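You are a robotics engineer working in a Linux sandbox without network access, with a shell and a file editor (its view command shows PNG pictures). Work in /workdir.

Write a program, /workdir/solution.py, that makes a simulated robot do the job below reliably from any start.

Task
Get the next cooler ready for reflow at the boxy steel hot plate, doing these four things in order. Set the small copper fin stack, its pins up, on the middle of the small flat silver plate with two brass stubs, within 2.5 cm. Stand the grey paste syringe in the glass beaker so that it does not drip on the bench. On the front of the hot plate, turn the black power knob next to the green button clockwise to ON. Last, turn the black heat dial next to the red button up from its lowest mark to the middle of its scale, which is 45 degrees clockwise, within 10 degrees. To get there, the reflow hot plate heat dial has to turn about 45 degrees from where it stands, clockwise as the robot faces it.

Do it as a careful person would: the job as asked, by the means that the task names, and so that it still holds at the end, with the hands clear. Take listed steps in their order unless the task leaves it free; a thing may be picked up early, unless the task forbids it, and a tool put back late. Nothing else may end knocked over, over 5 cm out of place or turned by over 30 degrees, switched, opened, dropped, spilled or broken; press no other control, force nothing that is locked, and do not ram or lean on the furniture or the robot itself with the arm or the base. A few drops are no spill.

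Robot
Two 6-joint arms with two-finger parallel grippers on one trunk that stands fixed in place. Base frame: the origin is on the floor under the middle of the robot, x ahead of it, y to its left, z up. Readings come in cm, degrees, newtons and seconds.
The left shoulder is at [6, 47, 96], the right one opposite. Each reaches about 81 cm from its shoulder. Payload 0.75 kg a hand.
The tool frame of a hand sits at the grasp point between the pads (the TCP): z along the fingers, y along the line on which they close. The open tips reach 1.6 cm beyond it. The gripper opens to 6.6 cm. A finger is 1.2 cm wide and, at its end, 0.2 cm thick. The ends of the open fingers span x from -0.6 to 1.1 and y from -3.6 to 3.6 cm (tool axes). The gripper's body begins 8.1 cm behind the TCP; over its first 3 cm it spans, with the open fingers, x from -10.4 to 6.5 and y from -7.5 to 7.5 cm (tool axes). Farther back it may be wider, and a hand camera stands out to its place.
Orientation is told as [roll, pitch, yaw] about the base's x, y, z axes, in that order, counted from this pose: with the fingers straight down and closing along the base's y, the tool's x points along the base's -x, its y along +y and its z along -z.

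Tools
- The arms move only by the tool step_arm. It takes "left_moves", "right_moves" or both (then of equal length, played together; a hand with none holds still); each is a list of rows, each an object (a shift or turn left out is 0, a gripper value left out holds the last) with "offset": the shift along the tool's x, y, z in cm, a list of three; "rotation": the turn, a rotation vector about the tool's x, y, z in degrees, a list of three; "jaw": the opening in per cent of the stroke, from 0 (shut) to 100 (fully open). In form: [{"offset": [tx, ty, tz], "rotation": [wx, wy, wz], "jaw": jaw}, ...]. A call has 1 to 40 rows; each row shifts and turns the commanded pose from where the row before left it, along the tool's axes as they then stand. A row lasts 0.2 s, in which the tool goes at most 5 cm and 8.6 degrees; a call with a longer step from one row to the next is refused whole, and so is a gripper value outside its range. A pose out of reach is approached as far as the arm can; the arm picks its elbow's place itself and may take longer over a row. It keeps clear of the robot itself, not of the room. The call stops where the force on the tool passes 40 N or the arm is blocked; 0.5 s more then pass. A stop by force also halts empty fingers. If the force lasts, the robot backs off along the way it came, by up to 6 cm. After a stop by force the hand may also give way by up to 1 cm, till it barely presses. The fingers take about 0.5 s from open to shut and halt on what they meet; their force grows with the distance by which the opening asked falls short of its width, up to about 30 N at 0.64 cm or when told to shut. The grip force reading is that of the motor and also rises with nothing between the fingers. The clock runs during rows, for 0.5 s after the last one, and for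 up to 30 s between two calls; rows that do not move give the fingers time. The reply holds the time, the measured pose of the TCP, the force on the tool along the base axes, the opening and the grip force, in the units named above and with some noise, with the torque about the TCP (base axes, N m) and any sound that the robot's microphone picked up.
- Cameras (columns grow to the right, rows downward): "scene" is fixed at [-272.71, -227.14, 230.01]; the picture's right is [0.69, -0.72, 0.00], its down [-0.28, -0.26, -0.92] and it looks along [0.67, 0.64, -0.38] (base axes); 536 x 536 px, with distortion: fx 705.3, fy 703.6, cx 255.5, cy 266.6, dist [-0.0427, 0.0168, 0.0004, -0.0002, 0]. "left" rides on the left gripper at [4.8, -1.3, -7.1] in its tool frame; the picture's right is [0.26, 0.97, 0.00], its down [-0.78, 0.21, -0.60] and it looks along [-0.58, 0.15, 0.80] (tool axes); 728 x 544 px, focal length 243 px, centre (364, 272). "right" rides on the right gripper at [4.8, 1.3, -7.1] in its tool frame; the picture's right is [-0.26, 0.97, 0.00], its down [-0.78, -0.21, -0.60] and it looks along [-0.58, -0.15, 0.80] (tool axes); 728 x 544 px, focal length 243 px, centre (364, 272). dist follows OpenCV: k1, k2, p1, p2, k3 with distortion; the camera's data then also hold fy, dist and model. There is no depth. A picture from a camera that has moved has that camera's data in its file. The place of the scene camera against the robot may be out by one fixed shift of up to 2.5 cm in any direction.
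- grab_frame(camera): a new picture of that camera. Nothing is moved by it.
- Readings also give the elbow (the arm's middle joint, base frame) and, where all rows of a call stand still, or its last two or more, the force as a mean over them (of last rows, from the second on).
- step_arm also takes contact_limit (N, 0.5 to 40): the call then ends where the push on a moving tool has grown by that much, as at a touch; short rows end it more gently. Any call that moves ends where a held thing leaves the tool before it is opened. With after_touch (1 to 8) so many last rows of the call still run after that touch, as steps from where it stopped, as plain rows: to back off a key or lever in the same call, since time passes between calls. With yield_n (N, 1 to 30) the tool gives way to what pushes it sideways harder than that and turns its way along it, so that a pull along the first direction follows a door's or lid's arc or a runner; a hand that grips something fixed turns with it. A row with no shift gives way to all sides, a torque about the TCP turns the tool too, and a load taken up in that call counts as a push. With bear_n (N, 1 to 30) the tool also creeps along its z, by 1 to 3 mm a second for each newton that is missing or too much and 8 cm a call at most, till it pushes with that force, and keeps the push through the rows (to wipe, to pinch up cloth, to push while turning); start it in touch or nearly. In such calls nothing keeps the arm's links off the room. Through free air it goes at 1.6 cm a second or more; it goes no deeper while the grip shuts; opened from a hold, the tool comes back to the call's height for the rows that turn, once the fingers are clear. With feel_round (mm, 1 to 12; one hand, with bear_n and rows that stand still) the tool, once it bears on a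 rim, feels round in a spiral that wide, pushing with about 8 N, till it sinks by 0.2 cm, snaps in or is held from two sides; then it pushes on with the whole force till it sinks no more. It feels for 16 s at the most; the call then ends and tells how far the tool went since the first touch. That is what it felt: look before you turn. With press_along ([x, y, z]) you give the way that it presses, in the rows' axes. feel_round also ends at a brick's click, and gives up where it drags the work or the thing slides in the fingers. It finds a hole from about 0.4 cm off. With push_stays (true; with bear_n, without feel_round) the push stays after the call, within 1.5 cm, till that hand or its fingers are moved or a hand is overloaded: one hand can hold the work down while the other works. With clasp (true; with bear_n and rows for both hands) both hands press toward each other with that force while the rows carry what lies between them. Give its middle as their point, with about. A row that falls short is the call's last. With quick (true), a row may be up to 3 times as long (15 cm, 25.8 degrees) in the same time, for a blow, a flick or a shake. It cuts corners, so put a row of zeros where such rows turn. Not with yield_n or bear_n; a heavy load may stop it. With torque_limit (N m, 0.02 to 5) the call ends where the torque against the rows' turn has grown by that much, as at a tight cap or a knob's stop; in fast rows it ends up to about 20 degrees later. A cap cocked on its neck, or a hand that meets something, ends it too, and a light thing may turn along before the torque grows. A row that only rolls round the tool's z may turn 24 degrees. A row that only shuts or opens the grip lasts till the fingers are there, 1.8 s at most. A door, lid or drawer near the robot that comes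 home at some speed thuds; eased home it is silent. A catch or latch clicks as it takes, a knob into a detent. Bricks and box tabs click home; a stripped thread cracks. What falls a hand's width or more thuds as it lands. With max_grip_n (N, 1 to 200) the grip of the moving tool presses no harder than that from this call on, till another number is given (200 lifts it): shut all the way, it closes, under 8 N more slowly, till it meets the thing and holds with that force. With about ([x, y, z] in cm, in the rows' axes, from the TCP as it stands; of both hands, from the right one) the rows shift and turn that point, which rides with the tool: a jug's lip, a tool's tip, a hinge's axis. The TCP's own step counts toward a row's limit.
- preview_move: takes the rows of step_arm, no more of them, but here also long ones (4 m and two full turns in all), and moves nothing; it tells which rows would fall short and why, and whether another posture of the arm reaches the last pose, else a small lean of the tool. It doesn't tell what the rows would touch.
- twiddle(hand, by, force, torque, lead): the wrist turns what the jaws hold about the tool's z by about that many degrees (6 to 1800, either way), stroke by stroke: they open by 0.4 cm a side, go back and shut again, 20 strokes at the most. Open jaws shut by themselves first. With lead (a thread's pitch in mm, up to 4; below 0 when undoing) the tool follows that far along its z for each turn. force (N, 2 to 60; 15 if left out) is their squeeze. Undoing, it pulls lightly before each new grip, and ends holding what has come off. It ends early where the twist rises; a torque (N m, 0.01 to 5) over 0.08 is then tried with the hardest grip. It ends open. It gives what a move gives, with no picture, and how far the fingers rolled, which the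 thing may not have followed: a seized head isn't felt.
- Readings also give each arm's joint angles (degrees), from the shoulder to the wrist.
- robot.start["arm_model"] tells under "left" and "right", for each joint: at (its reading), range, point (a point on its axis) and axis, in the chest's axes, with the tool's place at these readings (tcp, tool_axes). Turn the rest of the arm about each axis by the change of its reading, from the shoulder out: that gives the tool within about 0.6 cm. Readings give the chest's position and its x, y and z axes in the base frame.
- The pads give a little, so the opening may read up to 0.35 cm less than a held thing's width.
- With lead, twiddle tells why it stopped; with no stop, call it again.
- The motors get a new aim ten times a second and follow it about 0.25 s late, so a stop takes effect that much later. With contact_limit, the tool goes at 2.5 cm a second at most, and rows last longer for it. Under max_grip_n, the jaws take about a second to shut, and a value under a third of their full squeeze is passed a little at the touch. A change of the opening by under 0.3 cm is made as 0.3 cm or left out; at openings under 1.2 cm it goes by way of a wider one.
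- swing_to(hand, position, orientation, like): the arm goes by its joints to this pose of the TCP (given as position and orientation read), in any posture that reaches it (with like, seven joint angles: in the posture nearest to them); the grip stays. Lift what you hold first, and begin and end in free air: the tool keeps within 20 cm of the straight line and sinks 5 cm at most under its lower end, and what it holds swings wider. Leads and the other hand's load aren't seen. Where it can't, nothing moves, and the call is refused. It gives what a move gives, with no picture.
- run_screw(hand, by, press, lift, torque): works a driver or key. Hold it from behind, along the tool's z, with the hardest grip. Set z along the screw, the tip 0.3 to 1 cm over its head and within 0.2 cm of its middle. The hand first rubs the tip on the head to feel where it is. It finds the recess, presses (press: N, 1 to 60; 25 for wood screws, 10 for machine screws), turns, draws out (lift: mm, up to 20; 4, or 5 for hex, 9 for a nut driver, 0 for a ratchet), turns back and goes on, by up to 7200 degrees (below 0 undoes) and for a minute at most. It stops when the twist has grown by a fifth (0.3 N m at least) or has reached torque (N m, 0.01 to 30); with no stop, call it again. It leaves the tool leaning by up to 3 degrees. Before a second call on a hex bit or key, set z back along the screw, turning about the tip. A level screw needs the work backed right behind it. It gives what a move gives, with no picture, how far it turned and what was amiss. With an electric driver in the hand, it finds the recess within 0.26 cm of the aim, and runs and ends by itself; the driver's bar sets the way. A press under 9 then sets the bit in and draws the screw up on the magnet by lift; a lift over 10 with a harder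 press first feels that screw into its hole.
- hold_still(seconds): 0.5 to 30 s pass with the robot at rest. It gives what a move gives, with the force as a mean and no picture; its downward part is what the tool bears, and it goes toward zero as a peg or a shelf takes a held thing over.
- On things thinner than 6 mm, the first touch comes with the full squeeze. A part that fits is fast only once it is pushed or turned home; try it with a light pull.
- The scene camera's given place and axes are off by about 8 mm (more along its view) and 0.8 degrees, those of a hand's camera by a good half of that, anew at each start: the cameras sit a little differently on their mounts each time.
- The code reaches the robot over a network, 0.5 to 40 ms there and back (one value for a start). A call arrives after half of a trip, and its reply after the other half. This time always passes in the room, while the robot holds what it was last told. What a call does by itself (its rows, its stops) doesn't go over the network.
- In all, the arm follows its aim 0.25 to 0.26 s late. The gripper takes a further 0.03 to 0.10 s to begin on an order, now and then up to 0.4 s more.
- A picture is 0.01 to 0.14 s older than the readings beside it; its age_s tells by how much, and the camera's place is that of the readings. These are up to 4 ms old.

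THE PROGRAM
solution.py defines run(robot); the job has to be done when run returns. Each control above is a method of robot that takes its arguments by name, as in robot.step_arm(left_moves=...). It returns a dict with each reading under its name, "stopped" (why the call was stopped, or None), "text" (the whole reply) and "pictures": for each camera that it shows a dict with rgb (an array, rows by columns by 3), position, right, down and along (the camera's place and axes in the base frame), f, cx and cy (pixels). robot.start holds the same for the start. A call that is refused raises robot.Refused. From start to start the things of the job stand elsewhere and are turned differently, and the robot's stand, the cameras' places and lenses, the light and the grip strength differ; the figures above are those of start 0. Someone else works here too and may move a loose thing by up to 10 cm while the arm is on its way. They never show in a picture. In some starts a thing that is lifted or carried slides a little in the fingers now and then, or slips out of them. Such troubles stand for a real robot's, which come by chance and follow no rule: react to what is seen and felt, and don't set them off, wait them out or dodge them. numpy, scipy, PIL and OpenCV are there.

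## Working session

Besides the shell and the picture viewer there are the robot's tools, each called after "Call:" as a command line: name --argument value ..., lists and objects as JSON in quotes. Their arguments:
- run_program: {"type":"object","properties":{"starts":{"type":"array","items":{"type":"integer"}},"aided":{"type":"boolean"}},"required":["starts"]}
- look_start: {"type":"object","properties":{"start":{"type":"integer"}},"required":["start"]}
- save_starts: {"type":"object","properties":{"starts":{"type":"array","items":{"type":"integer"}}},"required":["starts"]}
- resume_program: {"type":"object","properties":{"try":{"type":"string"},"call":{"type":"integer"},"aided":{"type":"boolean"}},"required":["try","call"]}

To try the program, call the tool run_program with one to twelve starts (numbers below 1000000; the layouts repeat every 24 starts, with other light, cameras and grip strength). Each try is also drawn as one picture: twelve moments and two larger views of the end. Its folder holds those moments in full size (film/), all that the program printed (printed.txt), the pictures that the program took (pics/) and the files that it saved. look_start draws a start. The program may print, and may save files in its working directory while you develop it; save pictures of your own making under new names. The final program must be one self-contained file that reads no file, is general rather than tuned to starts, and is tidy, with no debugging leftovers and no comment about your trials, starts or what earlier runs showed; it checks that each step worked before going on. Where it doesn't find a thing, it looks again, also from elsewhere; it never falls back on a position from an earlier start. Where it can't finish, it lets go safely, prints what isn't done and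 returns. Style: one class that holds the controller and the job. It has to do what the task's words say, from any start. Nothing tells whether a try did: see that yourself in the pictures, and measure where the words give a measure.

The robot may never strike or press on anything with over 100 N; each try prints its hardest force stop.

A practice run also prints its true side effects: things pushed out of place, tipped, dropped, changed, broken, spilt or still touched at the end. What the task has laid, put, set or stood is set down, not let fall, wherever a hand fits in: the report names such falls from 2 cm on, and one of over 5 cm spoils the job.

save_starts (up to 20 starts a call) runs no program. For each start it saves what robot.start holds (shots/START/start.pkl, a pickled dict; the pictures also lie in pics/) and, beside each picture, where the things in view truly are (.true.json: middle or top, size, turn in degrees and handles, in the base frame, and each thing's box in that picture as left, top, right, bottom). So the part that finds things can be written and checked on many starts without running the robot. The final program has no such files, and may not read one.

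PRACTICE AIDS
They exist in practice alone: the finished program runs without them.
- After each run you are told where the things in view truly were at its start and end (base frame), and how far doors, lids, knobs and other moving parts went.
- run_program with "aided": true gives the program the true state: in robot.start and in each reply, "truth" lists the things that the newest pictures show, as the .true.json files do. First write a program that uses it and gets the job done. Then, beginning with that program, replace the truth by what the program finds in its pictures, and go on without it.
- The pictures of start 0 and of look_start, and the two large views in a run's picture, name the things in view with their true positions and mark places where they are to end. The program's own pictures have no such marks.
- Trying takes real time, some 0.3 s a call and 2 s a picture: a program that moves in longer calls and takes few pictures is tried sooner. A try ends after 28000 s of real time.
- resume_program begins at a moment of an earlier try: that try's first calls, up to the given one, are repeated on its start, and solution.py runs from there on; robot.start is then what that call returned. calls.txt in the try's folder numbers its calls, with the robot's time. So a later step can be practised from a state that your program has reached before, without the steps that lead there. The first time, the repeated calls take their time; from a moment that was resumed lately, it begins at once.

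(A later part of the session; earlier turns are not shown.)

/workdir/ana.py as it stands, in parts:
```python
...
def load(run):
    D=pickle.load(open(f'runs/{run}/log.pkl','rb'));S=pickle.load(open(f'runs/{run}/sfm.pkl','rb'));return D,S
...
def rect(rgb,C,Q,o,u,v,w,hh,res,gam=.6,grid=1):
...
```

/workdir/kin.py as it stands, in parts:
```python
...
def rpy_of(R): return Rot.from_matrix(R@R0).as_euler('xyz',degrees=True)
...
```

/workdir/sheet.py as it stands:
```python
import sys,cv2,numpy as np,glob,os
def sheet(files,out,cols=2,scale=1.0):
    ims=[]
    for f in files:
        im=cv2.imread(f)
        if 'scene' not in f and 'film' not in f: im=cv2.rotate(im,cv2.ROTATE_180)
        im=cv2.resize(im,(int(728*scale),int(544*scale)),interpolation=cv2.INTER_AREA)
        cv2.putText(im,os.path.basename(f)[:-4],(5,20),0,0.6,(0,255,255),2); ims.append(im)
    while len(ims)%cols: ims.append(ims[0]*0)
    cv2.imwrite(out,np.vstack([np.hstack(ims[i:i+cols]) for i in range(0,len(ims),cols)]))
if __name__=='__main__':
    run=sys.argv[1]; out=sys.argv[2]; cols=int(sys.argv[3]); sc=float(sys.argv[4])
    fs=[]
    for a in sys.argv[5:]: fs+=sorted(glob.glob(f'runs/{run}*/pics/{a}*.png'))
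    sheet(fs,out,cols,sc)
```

```bash
cd /workdir; ls runs/004_start5/pics | head -100 | tr '\n' ' '; python sheet.py 004_start5 tmp/a.png 3 0.7 002_ 010_ 020_ 040_ 060_ 080_ 100_ 120_ 140_; cat runs/004_start5/calls.txt | head -20; cat fing.py | head -60
```

```text
000_left.json 000_left.png 000_right.json 000_right.png 000_scene.json 000_scene.png 006_right.json 006_right.png 008_right.json 008_right.png 011_right.json 011_right.png 013_right.json 013_right.png 016_right.json 016_right.png 018_right.json 018_right.png 020_right.json 020_right.png 023_right.json 023_right.png 025_right.json 025_right.png 028_right.json 028_right.png 030_right.json 030_right.png 032_right.json 032_right.png 035_right.json 035_right.png 037_right.json 037_right.png 040_right.json 040_right.png 042_right.json 042_right.png 044_right.json 044_right.png 047_right.json 047_right.png 049_right.json 049_right.png 051_right.json 051_right.png 054_right.json 054_right.png 056_right.json 056_right.png 059_right.json 059_right.png 061_right.json 061_right.png 064_right.json 064_right.png 066_right.json 066_right.png 069_right.json 069_right.png 071_right.json 071_right.png 074_right.json 074_right.png 076_right.json 076_right.png 078_right.json 078_right.png 081_right.json 081_right.png 083_right.json 083_right.png 085_right.json 085_right.png 088_right.json 088_right.png 090_right.json 090_right.png 094_left.json 094_left.png 097_left.json 097_left.png 099_left.json 099_left.png 102_left.json 102_left.png 104_left.json 104_left.png 106_left.json 106_left.png 109_left.json 109_left.png 111_left.json 111_left.png 113_left.json 113_left.png 116_left.json 116_left.png 118_left.json 118_left.png 1 0.2 s preview_move
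2 0.2 s preview_move
3 3.7 s step_arm
4 5.4 s step_arm
5 5.4 s grab_frame
6 8.4 s step_arm
7 8.4 s grab_frame
8 12.5 s step_arm
9 12.6 s grab_frame
10 15.8 s step_arm
11 15.8 s grab_frame
12 18.4 s step_arm
13 18.4 s grab_frame
14 19.9 s step_arm
15 19.9 s grab_frame
16 22.7 s step_arm
17 22.7 s grab_frame
18 24.8 s step_arm
19 24.8 s grab_frame
20 27.8 s step_arm
from meas import *
V=[]
for s in range(24):
    d=pickle.load(open(f'shots/{s}/start.pkl','rb'))
    for h in SH: V.append(dict(h=h,rgb=d['pictures'][h]['rgb'],w=6.6,id=len(V)))
D=pickle.load(open('runs/005_start13/log.pkl','rb'))
for l in D['log'][1:4]: V.append(dict(h='right',rgb=l['pic']['rgb'],w=l['read']['right_grip_width'],id=27))
for v in V:
    g=cv2.GaussianBlur(cv2.cvtColor(v['rgb'],cv2.COLOR_RGB2GRAY).astype('f4'),(0,0),.7);v['g']=np.clip(g,35,130);v['free']=np.ones_like(g)
M0=np.array([-1.75,.55,-3,  -.2,0.03,1.55, .9,.05,1.55, 1.35,.5,-.5])
def pix(v,m,M):
    C=MOUNT[v['h']][0]+m[:3];Q=MOUNT[v['h']][1]@RV(m[3:]);out=[];nn=[]
    for s in(1,-1):
        K=(M.reshape(4,3)+[0,v['w']/2,0])*[1,s,1];k=proj(C,Q,K);c=k.mean(0)
        for i,n in((0,10),(1,5),(2,8)):
            p=proj(C,Q,K[i]+np.linspace(.12,.88,n)[:,None]*(K[i+1]-K[i]));d=k[i+1]-k[i];u=np.array([-d[1],d[0]])/np.linalg.norm(d);u*=np.sign(u@(p.mean(0)-c));out.append(p);nn+=[u]*n
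    return np.vstack(out),np.array(nn)
m=np.zeros((48,6));M=M0.copy()
for v in V[:48]:
    best=-1e9
    for t in np.stack(np.meshgrid(*[np.arange(-1.2,1.21,.2)]*3),-1).reshape(-1,3)[::2]:
        p,n=pix(v,np.r_[t,0,0,0],M);sc=np.clip(samp(v['g'],(p+4*n)[None])-samp(v['g'],(p-4*n)[None]),-30,30).sum()-5*t@t
        if sc>best: best=sc;m[v['id'],:3]=t
for r in(12,8,6,4,3,3):
    J=[];R=[]
    for v in V:
        i=v['id'];p,n=pix(v,m[i],M);e,s=search(v['g'],v['free'],p,n,r);g=s>4;j=np.zeros((len(p),12+288))
        for k in range(12): j[:,k]=((pix(v,m[i],M+np.eye(12)[k]*.01)[0]-p)*n).sum(1)*100
        for k in range(6): j[:,12+6*i+k]=((pix(v,m[i]+np.eye(6)[k]*.01,M)[0]-p)*n).sum(1)*100
        J.append(j[g]);R.append(e[g])
    J=np.vstack(J);R=np.concatenate(R);P=1/np.r_[[.5,.3,.01,.2,.05,.05,.2,.1,.05,.5,.5,.01],np.tile([.4]*3+[.3]*3,48)]**2;x0=np.r_[M-M0,m.ravel()];d=np.zeros(300)
    for it in range(8):
        w=1/(1+((J@d-R)/(r/5))**2);d=np.linalg.solve((J.T*w)@J+np.diag(P),(J.T*w)@R-P*x0)
    M+=d[:12];m+=d[12:].reshape(48,6);print(r,len(R),np.median(abs(J@d-R)),M)
print(m.mean(0),m.std(0));print(m[[10,11,14,15,26,27]])
ims=[]
for v in [V[i] for i in(0,1,8,9,19,50)]:
    im=(255*(v['rgb'][:,:,::-1]/255.)**.6).astype('u1')
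    for p in pix(v,m[v['id']],M)[0]: cv2.circle(im,tuple(np.round(p).astype(int)),1,(0,0,255),-1)
    ims.append(im[150:450,130:600])
cv2.imwrite('tmp/a.png',np.vstack([np.hstack(ims[:3]),np.hstack(ims[3:])]))
```

View /workdir/start0/pics/000_scene.png

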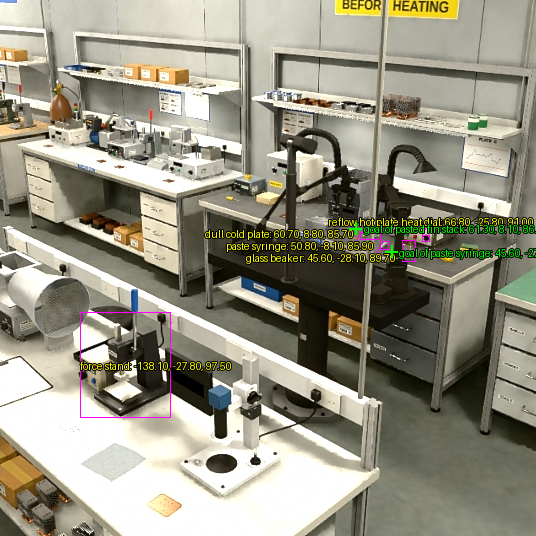

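```bash
cd /workdir; python sheet.py 004_start5 tmp/a.png 3 0.75 000_left 000_right 011_ 025_ 044_ 066_ 085_ 099_ 118_
```

```text
(no output)
```

View /workdir/tmp/a.png

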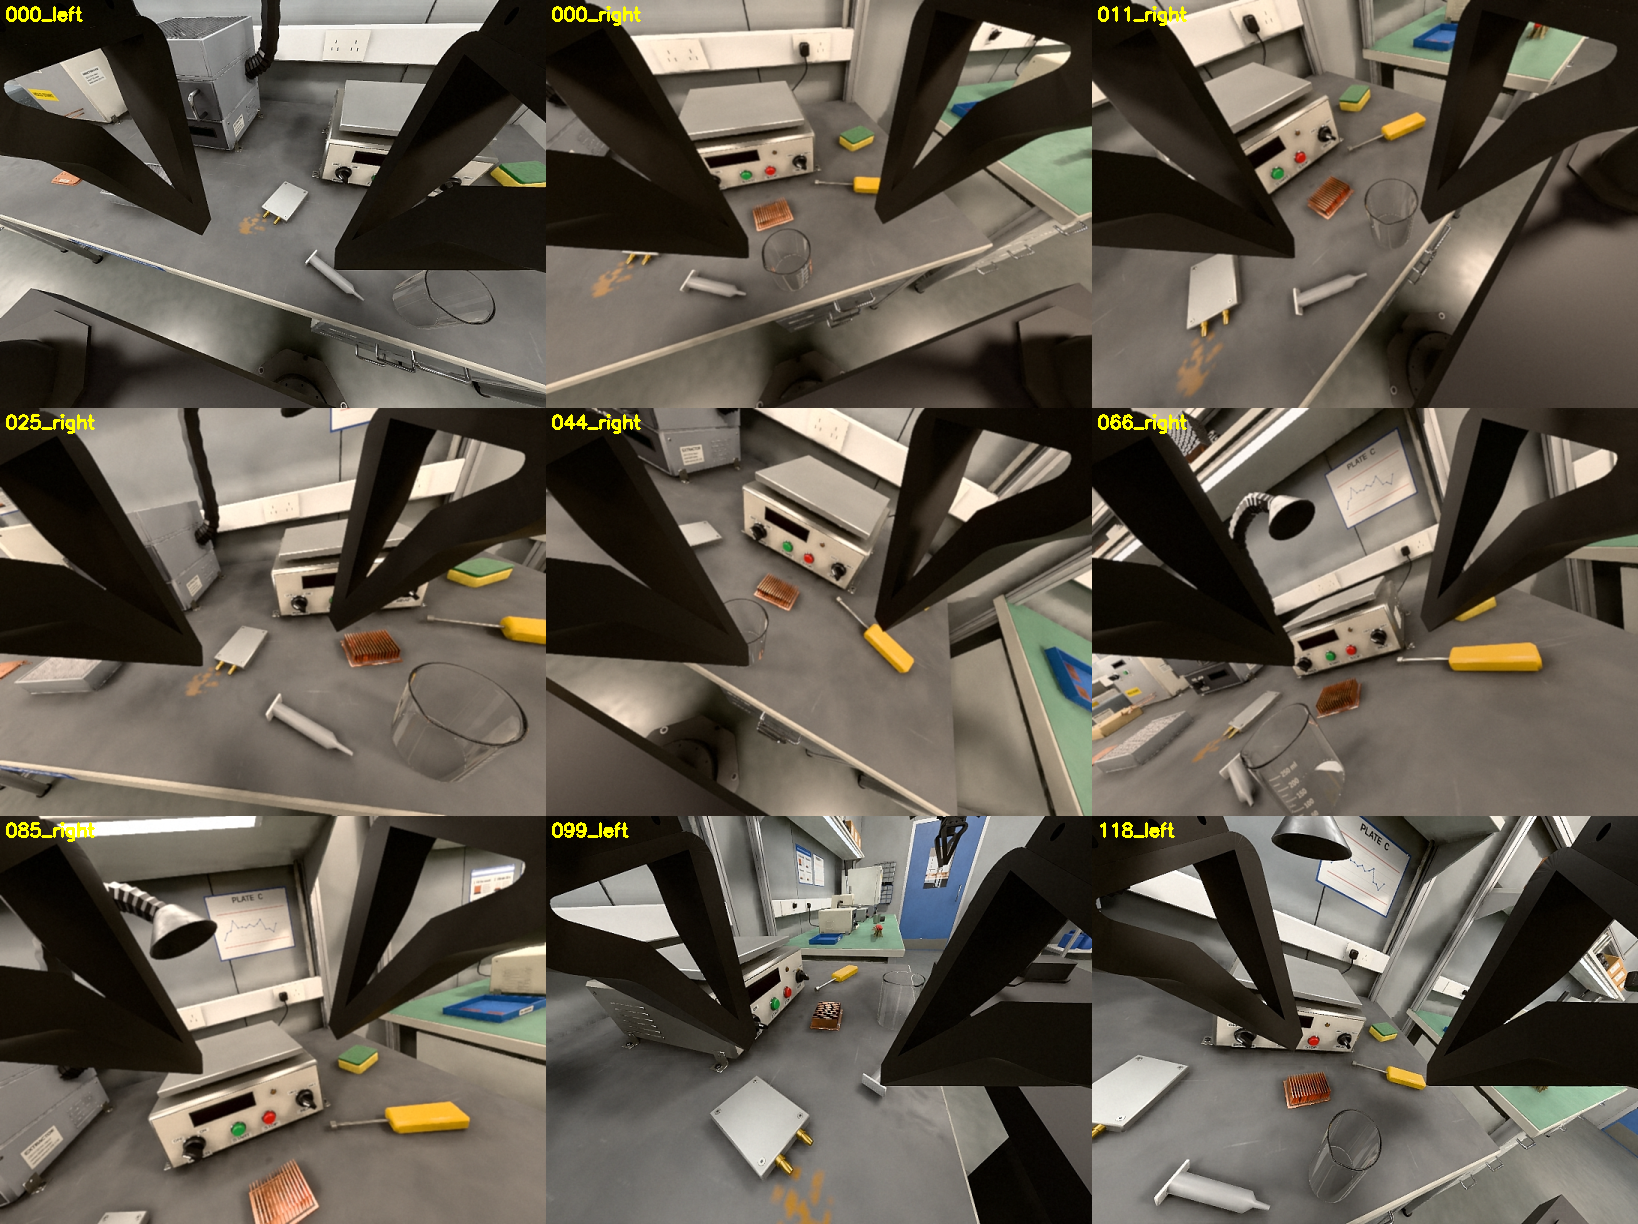

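```bash
mkdir -p /workdir/src; cd /workdir; cat > src/a_head.py <<'EOF'
"""Gets a cooler ready for reflow with two arms and their hand cameras.

Lengths are in cm, angles in degrees, poses are 4 x 4 matrices. The job is planned in the bench
frame: its origin lies on the bench under the middle of the hot plate's front panel, x runs into
the panel, y to the left and z up.
"""
from itertools import product
from types import SimpleNamespace

import cv2
import numpy as np
from scipy.optimize import least_squares
from scipy.spatial.transform import Rotation

X, Y, Z = range(3)
inv = np.linalg.inv
norm = np.linalg.norm


def shift(x=0.0, y=0.0, z=0.0):
    pose = np.tile(np.eye(4), np.broadcast(x, y, z).shape + (1, 1))
    pose[..., X, 3], pose[..., Y, 3], pose[..., Z, 3] = x, y, z
    return pose


def turn(axis, degrees):
    angle = np.radians(degrees)
    i, j = (axis + 1) % 3, (axis + 2) % 3
    pose = np.tile(np.eye(4), np.shape(angle) + (1, 1))
    pose[..., i, i] = pose[..., j, j] = np.cos(angle)
    pose[..., j, i], pose[..., i, j] = np.sin(angle), -np.sin(angle)
    return pose


def screw(vector):
    """The pose for a shift and a rotation vector."""
    pose = shift(*vector[:3])
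    pose[:3, :3] = Rotation.from_rotvec(vector[3:], degrees=True).as_matrix()
    return pose


def unscrew(pose):
    return np.r_[pose[:3, 3], Rotation.from_matrix(pose[:3, :3]).as_rotvec(degrees=True)]


def lying(x, y, yaw, z=0.0):
    return shift(x, y, z) @ turn(Z, yaw)


def carry(pose, points):
    return np.asarray(points) @ np.swapaxes(pose[..., :3, :3], -1, -2) + pose[..., None, :3, 3]


def grid(*axes):
    return np.array(list(product(*axes)), float)


def disc(axis, level, radius, centre=(0.0, 0.0), count=20):
    angle = np.linspace(0, 2 * np.pi, count, endpoint=False)
    return np.insert(radius * np.c_[np.cos(angle), np.sin(angle)] + centre, axis, level, axis=1)


def arc(y, x):
    return np.degrees(np.arctan2(y, x))


def wrap(angle, period=360.0):
    return (angle + period / 2) % period - period / 2


# The arms.
SIDE = {"left": 1, "right": -1}
OTHER = {"left": "right", "right": "left"}
SHOULDER = {hand: np.array([6.0, 47.0 * side, 96.0]) for hand, side in SIDE.items()}
UPPER_ARM, ELBOW_SET, FOREARM, HAND = 30.0, 5.96, 30.0, 19.97
JOINT_LOW = np.array([-120.0, -95.0, 27.0, -165.0, 14.0, -165.0])
JOINT_HIGH = np.array([120.0, 66.0, 165.0, 165.0, 120.0, 165.0])
JOINT_PLAY = np.array([0.1, 0.9, 0.4, 0.2, 0.35, 0.15])
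DOWN = turn(Y, 180.0)
STROKE, TIP = 6.6, 1.6

# The hand cameras, and how far joint readings and camera mounts may be out.
FOCAL, CENTRE = 243.1, np.array([363.5, 271.5])
MOUNT = {hand: shift(4.8, -1.265 * side, -7.08) @ turn(Z, 90.0 - 14.83 * side) @ turn(X, -36.63)
         for hand, side in SIDE.items()}
ARM_DOUBT = np.array([1.2, 1.2, 1.5, 3.0, 2.5, 3.0, 0.45, 0.45, 0.45, 0.3, 0.3, 0.3])


def links(hand, joints):
    """The frames of elbow, wrist and tool in the base frame."""
    q, sign = np.moveaxis(joints, -1, 0), -SIDE[hand]
    elbow = shift(*SHOULDER[hand]) @ turn(Z, sign * q[0]) @ turn(Y, q[1]) @ shift(ELBOW_SET, 0, UPPER_ARM)
    wrist = elbow @ turn(Y, q[2]) @ shift(z=FOREARM) @ turn(Z, sign * q[3])
    return elbow, wrist, wrist @ turn(Y, q[4]) @ turn(Z, sign * q[5]) @ shift(z=HAND)


def joints_for(hand, pose):
    """The joint angles for a tool pose in the base frame; past its reach the arm is straight."""
    x, y, z = np.moveaxis(pose[..., :3, 3] - HAND * pose[..., :3, Z] - SHOULDER[hand], -1, 0)
    upper, crook = np.hypot(UPPER_ARM, ELBOW_SET), arc(ELBOW_SET, UPPER_ARM)
    cosine = (x * x + y * y + z * z - upper ** 2 - FOREARM ** 2) / (2 * upper * FOREARM)
    bend = np.arccos(np.clip(cosine, -1, 1))
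    lean = arc(np.hypot(x, y), z) - arc(FOREARM * np.sin(bend), upper + FOREARM * np.cos(bend)) - crook
    elbow, sign = np.degrees(bend) + crook, -SIDE[hand]
    rest = turn(Y, -lean - elbow) @ turn(Z, -arc(y, x)) @ pose
    return np.stack([sign * arc(y, x), lean, elbow, sign * arc(rest[..., 1, 2], rest[..., 0, 2]),
                     np.degrees(np.arccos(np.clip(rest[..., 2, 2], -1, 1))),
                     sign * arc(rest[..., 2, 1], -rest[..., 2, 0])], axis=-1)

EOF
cat > tmp/t1.py <<'EOF'
import sys; sys.path.insert(0,'/workdir'); exec(open('src/a_head.py').read())
import pickle, kin
D=pickle.load(open('runs/004_start5/log.pkl','rb'))
for l in D['log'][::12]:
    h=l['h'];p=l['pic'];C=np.eye(4);C[:3,:3]=np.c_[p['right'],p['down'],p['along']];C[:3,3]=p['position']
    T=C@inv(MOUNT[h]);q=joints_for(h,T)
    print(h,q.round(2),kin.q6(l['read'],h),unscrew(inv(T)@links(h,q)[2]).round(3),T[:3,3].round(2),l['read'][h+'_position'],kin.rpy_of(T[:3,:3]).round(2),l['read'][h+'_orientation'])
print(p['right'],p['position'],p.keys())
print(MOUNT['left'].round(3))
for s in (5,7,13):
  D=pickle.load(open(f'runs/004_start{s}/log.pkl','rb'))
  for h in SIDE:
    prev=None;E=[]
    for (hh,p,R,r) in D['moves']:
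        if hh!=h: continue
        T=np.eye(4);T[:3,:3]=R;T[:3,3]=p;c=joints_for(h,T);q=kin.q6(r,h)
        if prev is not None: E.append(np.r_[c-q,np.sign(q-prev)*(abs(q-prev)>3)])
        prev=q
    E=np.array(E)
    print(s,h,'up',[round(np.median(E[E[:,6+j]>0,j]),2) for j in range(6)],'dn',[round(np.median(E[E[:,6+j]<0,j]),2) for j in range(6)],'sd',[round(np.std(E[E[:,6+j]>0,j]),2) for j in range(6)])
EOF
python tmp/t1.py | sed 's/np.float64//g'
```

```text
right [ 48.55  20.32  52.25   5.75 114.25  40.23] [ 48.5  20.3  52.3   5.8 114.3  40.2] [ 0.    -0.    -0.001  0.002  0.     0.   ] [ 32.59 -14.14 111.31] [32.59, -14.19, 111.34] [-0.14  8.68 10.36] [-0.2, 8.7, 10.3]
right [ 57.71  34.7   44.05  -3.33 112.04   6.36] [ 57.7  34.5  44.3  -3.3 111.9   6.3] [-0.     0.     0.001  0.001 -0.002  0.004] [ 32.37  -7.28 103.54] [32.36, -7.35, 103.53] [-4.5  10.31 49.99] [-4.5, 10.3, 49.9]
right [ 37.11  22.85  57.17  11.76  95.31 -39.13] [ 37.1  22.8  57.3  11.7  95.3 -39.2] [-0.    -0.     0.001 -0.     0.002 -0.   ] [ 42.03 -14.66 107.04] [42.02, -14.71, 107.04] [  6.03 -11.03  77.23] [6.0, -11.0, 77.2]
left [ 54.51   3.82  84.24 -21.7   66.68  20.13] [ 54.5   3.9  84.2 -21.7  66.7  20. ] [ 0.     0.     0.001  0.     0.002 -0.   ] [ 38.46  13.15 109.79] [38.48, 13.13, 109.81] [ 14.03 -30.1  -42.34] [14.0, -30.1, -42.4]
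left [ 57.13   7.31  88.23 -27.26  68.13  49.3 ] [ 57.1   7.4  88.1 -27.2  68.2  49.2] [ 0.     0.     0.001  0.002 -0.001 -0.003] [ 37.77  13.48 104.99] [37.79, 13.44, 104.99] [  7.67 -30.14 -16.53] [7.7, -30.2, -16.6]
left [ 53.52   3.84  96.88  14.03  42.68 -15.09] [ 53.5   3.9  96.8  14.1  42.8 -15.2] [ 0.001 -0.     0.001 -0.002  0.004  0.002] [ 32.74   5.31 104.32] [32.78, 5.3, 104.33] [ -5.87 -38.09 -59.38] [-5.8, -38.1, -59.5]
[ 0.756   0.6106 -0.2358] [ 28.1  12.1 107. ] dict_keys(['position', 'right', 'down', 'along', 'f', 'cx', 'cy', 'age_s', 'rgb'])
[[ 0.256 -0.776 -0.577  4.8  ]
 [ 0.967  0.205  0.153 -1.265]
 [ 0.    -0.597  0.803 -7.08 ]
 [ 0.     0.     0.     1.   ]]
5 left up [(0.16), (0.88), (-0.27), (-0.3), (0.6), (0.26)] dn [(0.17), (-0.77), (-1.11), (-0.49), (-0.03), (-0.08)] sd [(0.19), (0.34), (0.31), (0.31), (0.33), (0.32)]
5 right up [(0.16), (0.55), (0.32), (-0.41), (-0.15), (0.58)] dn [(0.18), (-1.1), (-0.22), (-0.43), (-0.24), (0.15)] sd [(0.21), (0.27), (0.27), (0.34), (0.29), (0.39)]
7 left up [(0.1), (0.34), (0.58), (-0.0), (0.14), (0.21)] dn [(0.06), (-1.27), (-0.26), (-0.34), (-0.28), (-0.19)] sd [(0.14), (0.27), (0.46), (0.42), (0.4), (0.35)]
7 right up [(0.12), (0.57), (0.43), (-0.15), (0.2), (0.41)] dn [(0.0), (-1.15), (-0.48), (-0.37), (-0.36), (0.05)] sd [(0.2), (0.35), (0.34), (0.24), (0.22), (0.37)]
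13 left up [(0.22), (1.04), (-0.47), (-0.31), (0.52), (0.4)] dn [(0.23), (-0.73), (-1.13), (-0.54), (0.05), (0.19)] sd [(0.14), (0.25), (0.25), (0.2), (0.29), (0.28)]
13 right up [(0.12), (0.55), (0.19), (-0.31), (0.16), (0.46)] dn [(0.15), (-0.85), (-0.39), (-0.49), (-0.21), (0.23)] sd [(0.2), (0.21), (0.28), (0.29), (0.26), (0.37)]
```

```bash
cd /workdir; cat > tmp/t2.py <<'EOF'
import sys; sys.path.insert(0,'/workdir')
from ana import *
out=[]
for s in (5,7,13):
    D=pickle.load(open(f'runs/004_start{s}/log.pkl','rb'));S=pickle.load(open(f'runs/004_start{s}/sfm2.pkl','rb'))
    T={t['name']:t for t in D['start']['truth']}
    H=np.array(T['reflow hot plate power switch']['pivot'])-[0,9.8,4.8]
    print(H,S['cal'].round(2))
    row=[]
    for i in (17,33,48):
        l=D['log'][i]
        row.append(rect(l['pic']['rgb'],S['C'][i],S['Q'][i],H+[0,17,16],[0,-1,0],[0,0,-1],34,17,.06,gam=1,grid=0))
    out.append(np.hstack(row))
cv2.imwrite('tmp/a.png',np.vstack(out))
EOF
python tmp/t2.py; ls runs/003_start0/pics | tr '\n' ' '; ls runs/005_start13/pics | tr '\n' ' '
```

```text
[57.9 -5.  85. ] [ 0.11  0.42  0.22 -1.58  1.    1.47 -0.82 -0.15  0.26  0.06  0.33  0.17  1.25  0.58 -0.01 -2.27 -1.03  1.29 -0.33 -0.27  0.68  0.31 -0.02  0.06]
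[62.9  0.  85. ] [ 1.12  0.84 -0.94 -3.02  0.18  2.    0.07  0.04  0.32 -0.09  0.4   0.14  1.5   0.62 -0.64 -4.99  0.04  3.23 -0.08  0.32  0.04  0.17  0.02  0.07]
[57.9 -5.  85. ] [ 1.07  0.07 -0.39 -2.08 -0.92 -0.6  -0.1   0.24  0.44  0.22  0.2   0.15 -0.66 -0.4  -0.2   0.91  0.52 -2.16 -0.53 -0.22  0.49  0.14  0.13  0.03]
000_left.json 000_left.png 000_right.json 000_right.png 000_scene.json 000_scene.png 002_left.json 002_left.png 005_right.json 005_right.png 007_right.json 007_right.png 009_right.json 009_right.png 011_right.json 011_right.png 014_right.json 014_right.png 016_right.json 016_right.png 018_right.json 018_right.png 021_right.json 021_right.png 023_right.json 023_right.png 025_right.json 025_right.png 028_right.json 028_right.png 030_right.json 030_right.png 032_right.json 032_right.png 035_right.json 035_right.png 037_left.json 037_left.png 039_left.json 039_left.png 000_left.json 000_left.png 000_right.json 000_right.png 000_scene.json 000_scene.png 005_right.json 005_right.png 007_right.json 007_right.png 009_right.json 009_right.png 012_right.json 012_right.png 014_right.json 014_right.png 016_right.json 016_right.png 019_right.json 019_right.png 024_right.json 024_right.png 026_right.json 026_right.png 029_right.json 029_right.png 031_right.json 031_right.png 033_right.json 033_right.png 036_right.json 036_right.png 038_right.json 038_right.png 040_right.json 040_right.png 043_right.json 043_right.png 045_right.json 045_right.png 048_right.json 048_right.png 050_right.json 050_right.png 053_right.json 053_right.png 
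```

View /workdir/tmp/a.png

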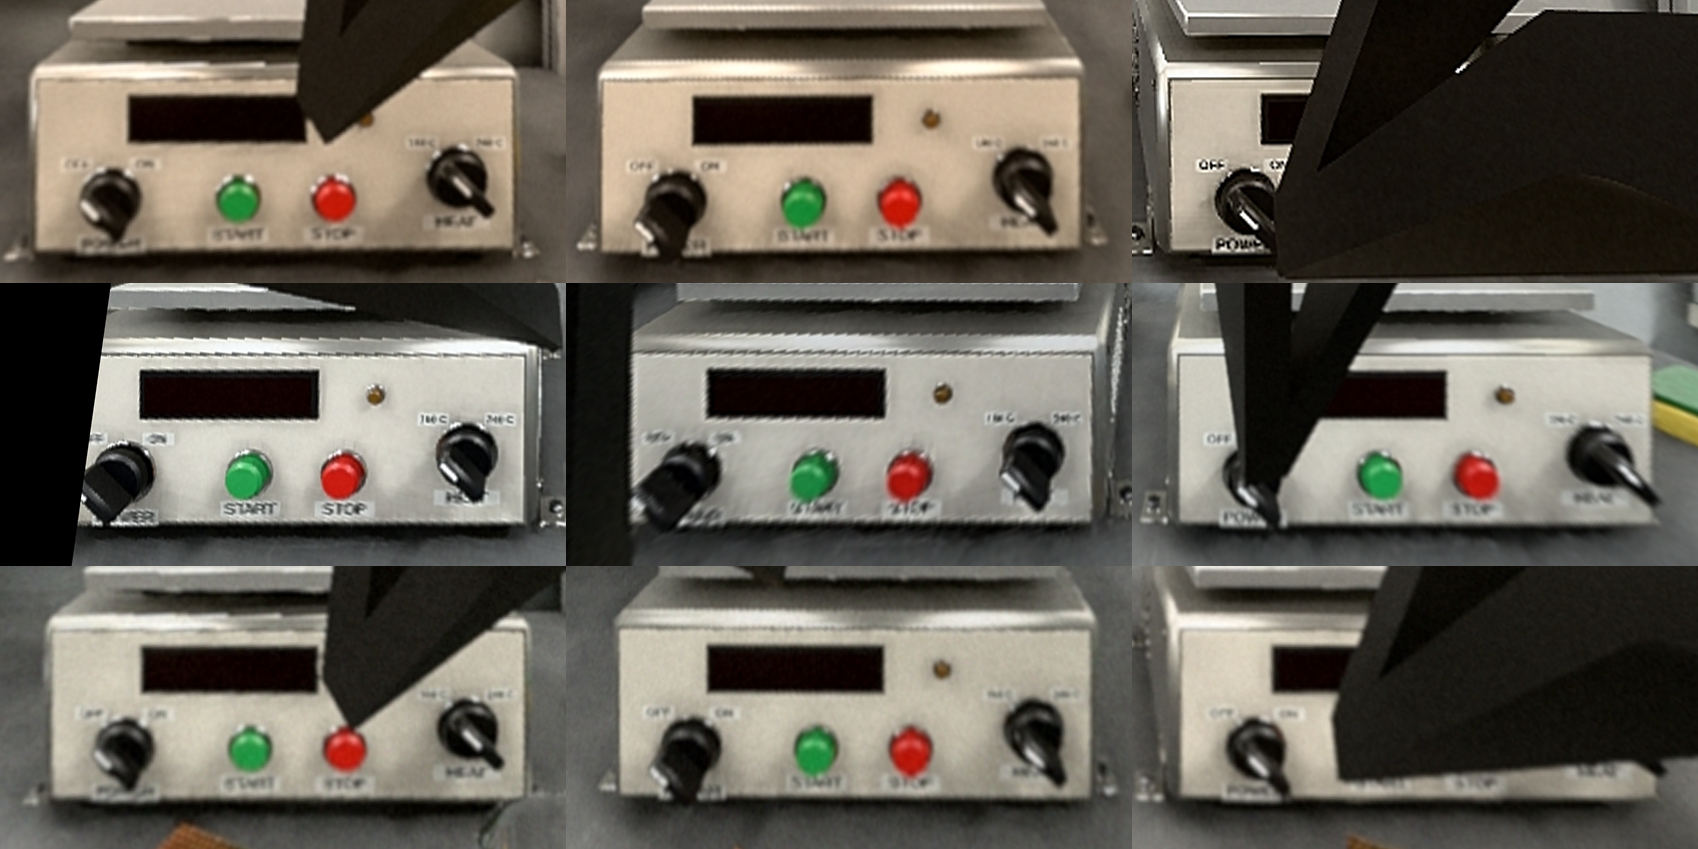

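```bash
cd /workdir; cat > src/b_model.py <<'EOF'

def part(points, channel="grey", inside=1):
    """A convex piece of an outline; inside tells whether it is lighter (1), darker (-1) or either (0)."""
    return SimpleNamespace(points=np.vstack(points), channel=channel, inside=inside)


# The hot plate.
GREEN, RED = np.array([-0.75, 2.23, 4.8]), np.array([-0.75, -3.4, 4.8])
BUTTON_WIDTH = 2.3
KNOBS = {"power knob": np.array([0.0, 9.8, 4.8]), "heat dial": np.array([0.0, -10.8, 6.0])}
HOT_PLATE = [
    part([grid([-0.08], [-1.83, 8.8], [8.05, 10.9])], inside=-1),
    part([grid([0.05], [-14.25, 14.25], [1.63, 11.9])]),
    part([grid([2.12, 26.0], [-13.0, 13.0], [14.92])], inside=0),
]

# A finger, with y counted from its pad: its outline toward the camera, and its hull.
FINGER_EDGE = np.array([[-1.79, 0.43, -2.95], [-0.18, 0.0, 1.58], [0.82, 0.03, 1.64], [1.19, 1.11, -0.45]])
FINGER = np.vstack([grid([-0.2, 0.85], [0.0, 0.2], [TIP]), grid([-1.1, 1.3], [0.2, 1.25], [-1.0]),
                    grid([-2.0, 1.9], [0.5, 2.1], [-3.5]), grid([-2.4, 2.9], [0.7, 2.5], [-5.2])])


def fingers(points, width):
    return [(points + [0, width / 2, 0]) * [1, side, 1] for side in (1, -1)]


def sample(image, pixels):
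    pixels = pixels.astype(np.float32)
    return cv2.remap(image, pixels[..., 0], pixels[..., 1], cv2.INTER_LINEAR)


def project(camera, points, view):
    local = carry(inv(camera), points)
    return local[..., :2] / np.maximum(local[..., 2:], 0.3) * view.focal + view.centre


def seek_edge(image, free, pixels, normals, reach, inside):
    """How far along each normal the best edge lies, and how strong it is."""
    steps = np.arange(-reach - 1.5, reach + 1.6, 0.5)
    track = pixels[:, None] + steps[:, None] * normals[:, None]
    profile = sample(image, track)
    slope = profile[:, :-4] - profile[:, 4:]
    slope = slope * inside if inside else abs(slope)
    best = slope[:, 1:-1].argmax(axis=1) + 1
    before, peak, after = (slope[np.arange(len(best)), best + i] for i in (-1, 0, 1))
    seen = sample(free, track).min(axis=1) > 0.99
    offset = steps[best + 2] + 0.25 * np.clip((before - after) / np.minimum(before - 2 * peak + after, -1e-6), -1, 1)
    return offset, np.where((peak >= before) & (peak >= after), peak, 0.0), seen


def soften(errors):
    """Residuals whose squares make a Cauchy loss."""
    return np.sign(errors) * np.sqrt(np.log1p(errors ** 2))

EOF
cat > tmp/t3.py <<'EOF'
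import sys; sys.path.insert(0,'/workdir'); exec(open('src/a_head.py').read());exec(open('src/b_model.py').read())
import pickle
P=[]
for s in range(24):
    d=pickle.load(open(f'shots/{s}/start.pkl','rb'))
    for h in SIDE: P.append(d['pictures'][h]['rgb'])
ims=[]
for rgb in P:
    f=rgb.astype('f4');r,g,b=np.moveaxis(cv2.GaussianBlur(f,(0,0),.7),2,0)
    G=(g-np.maximum(r,b))/(g+25);R=(r-np.maximum(g,b))/(r+25)
    m=rgb[:,:,::-1].copy()//2;m[G>.2]=(0,255,0);m[R>.5]=(0,0,255)
    ims.append(m[::-1,::-1][60:300,100:628])
cv2.imwrite('tmp/a.png',np.vstack([np.hstack(ims[i:i+4]) for i in range(0,24,4)]))
EOF
python tmp/t3.py
```

```text
(no output)
```

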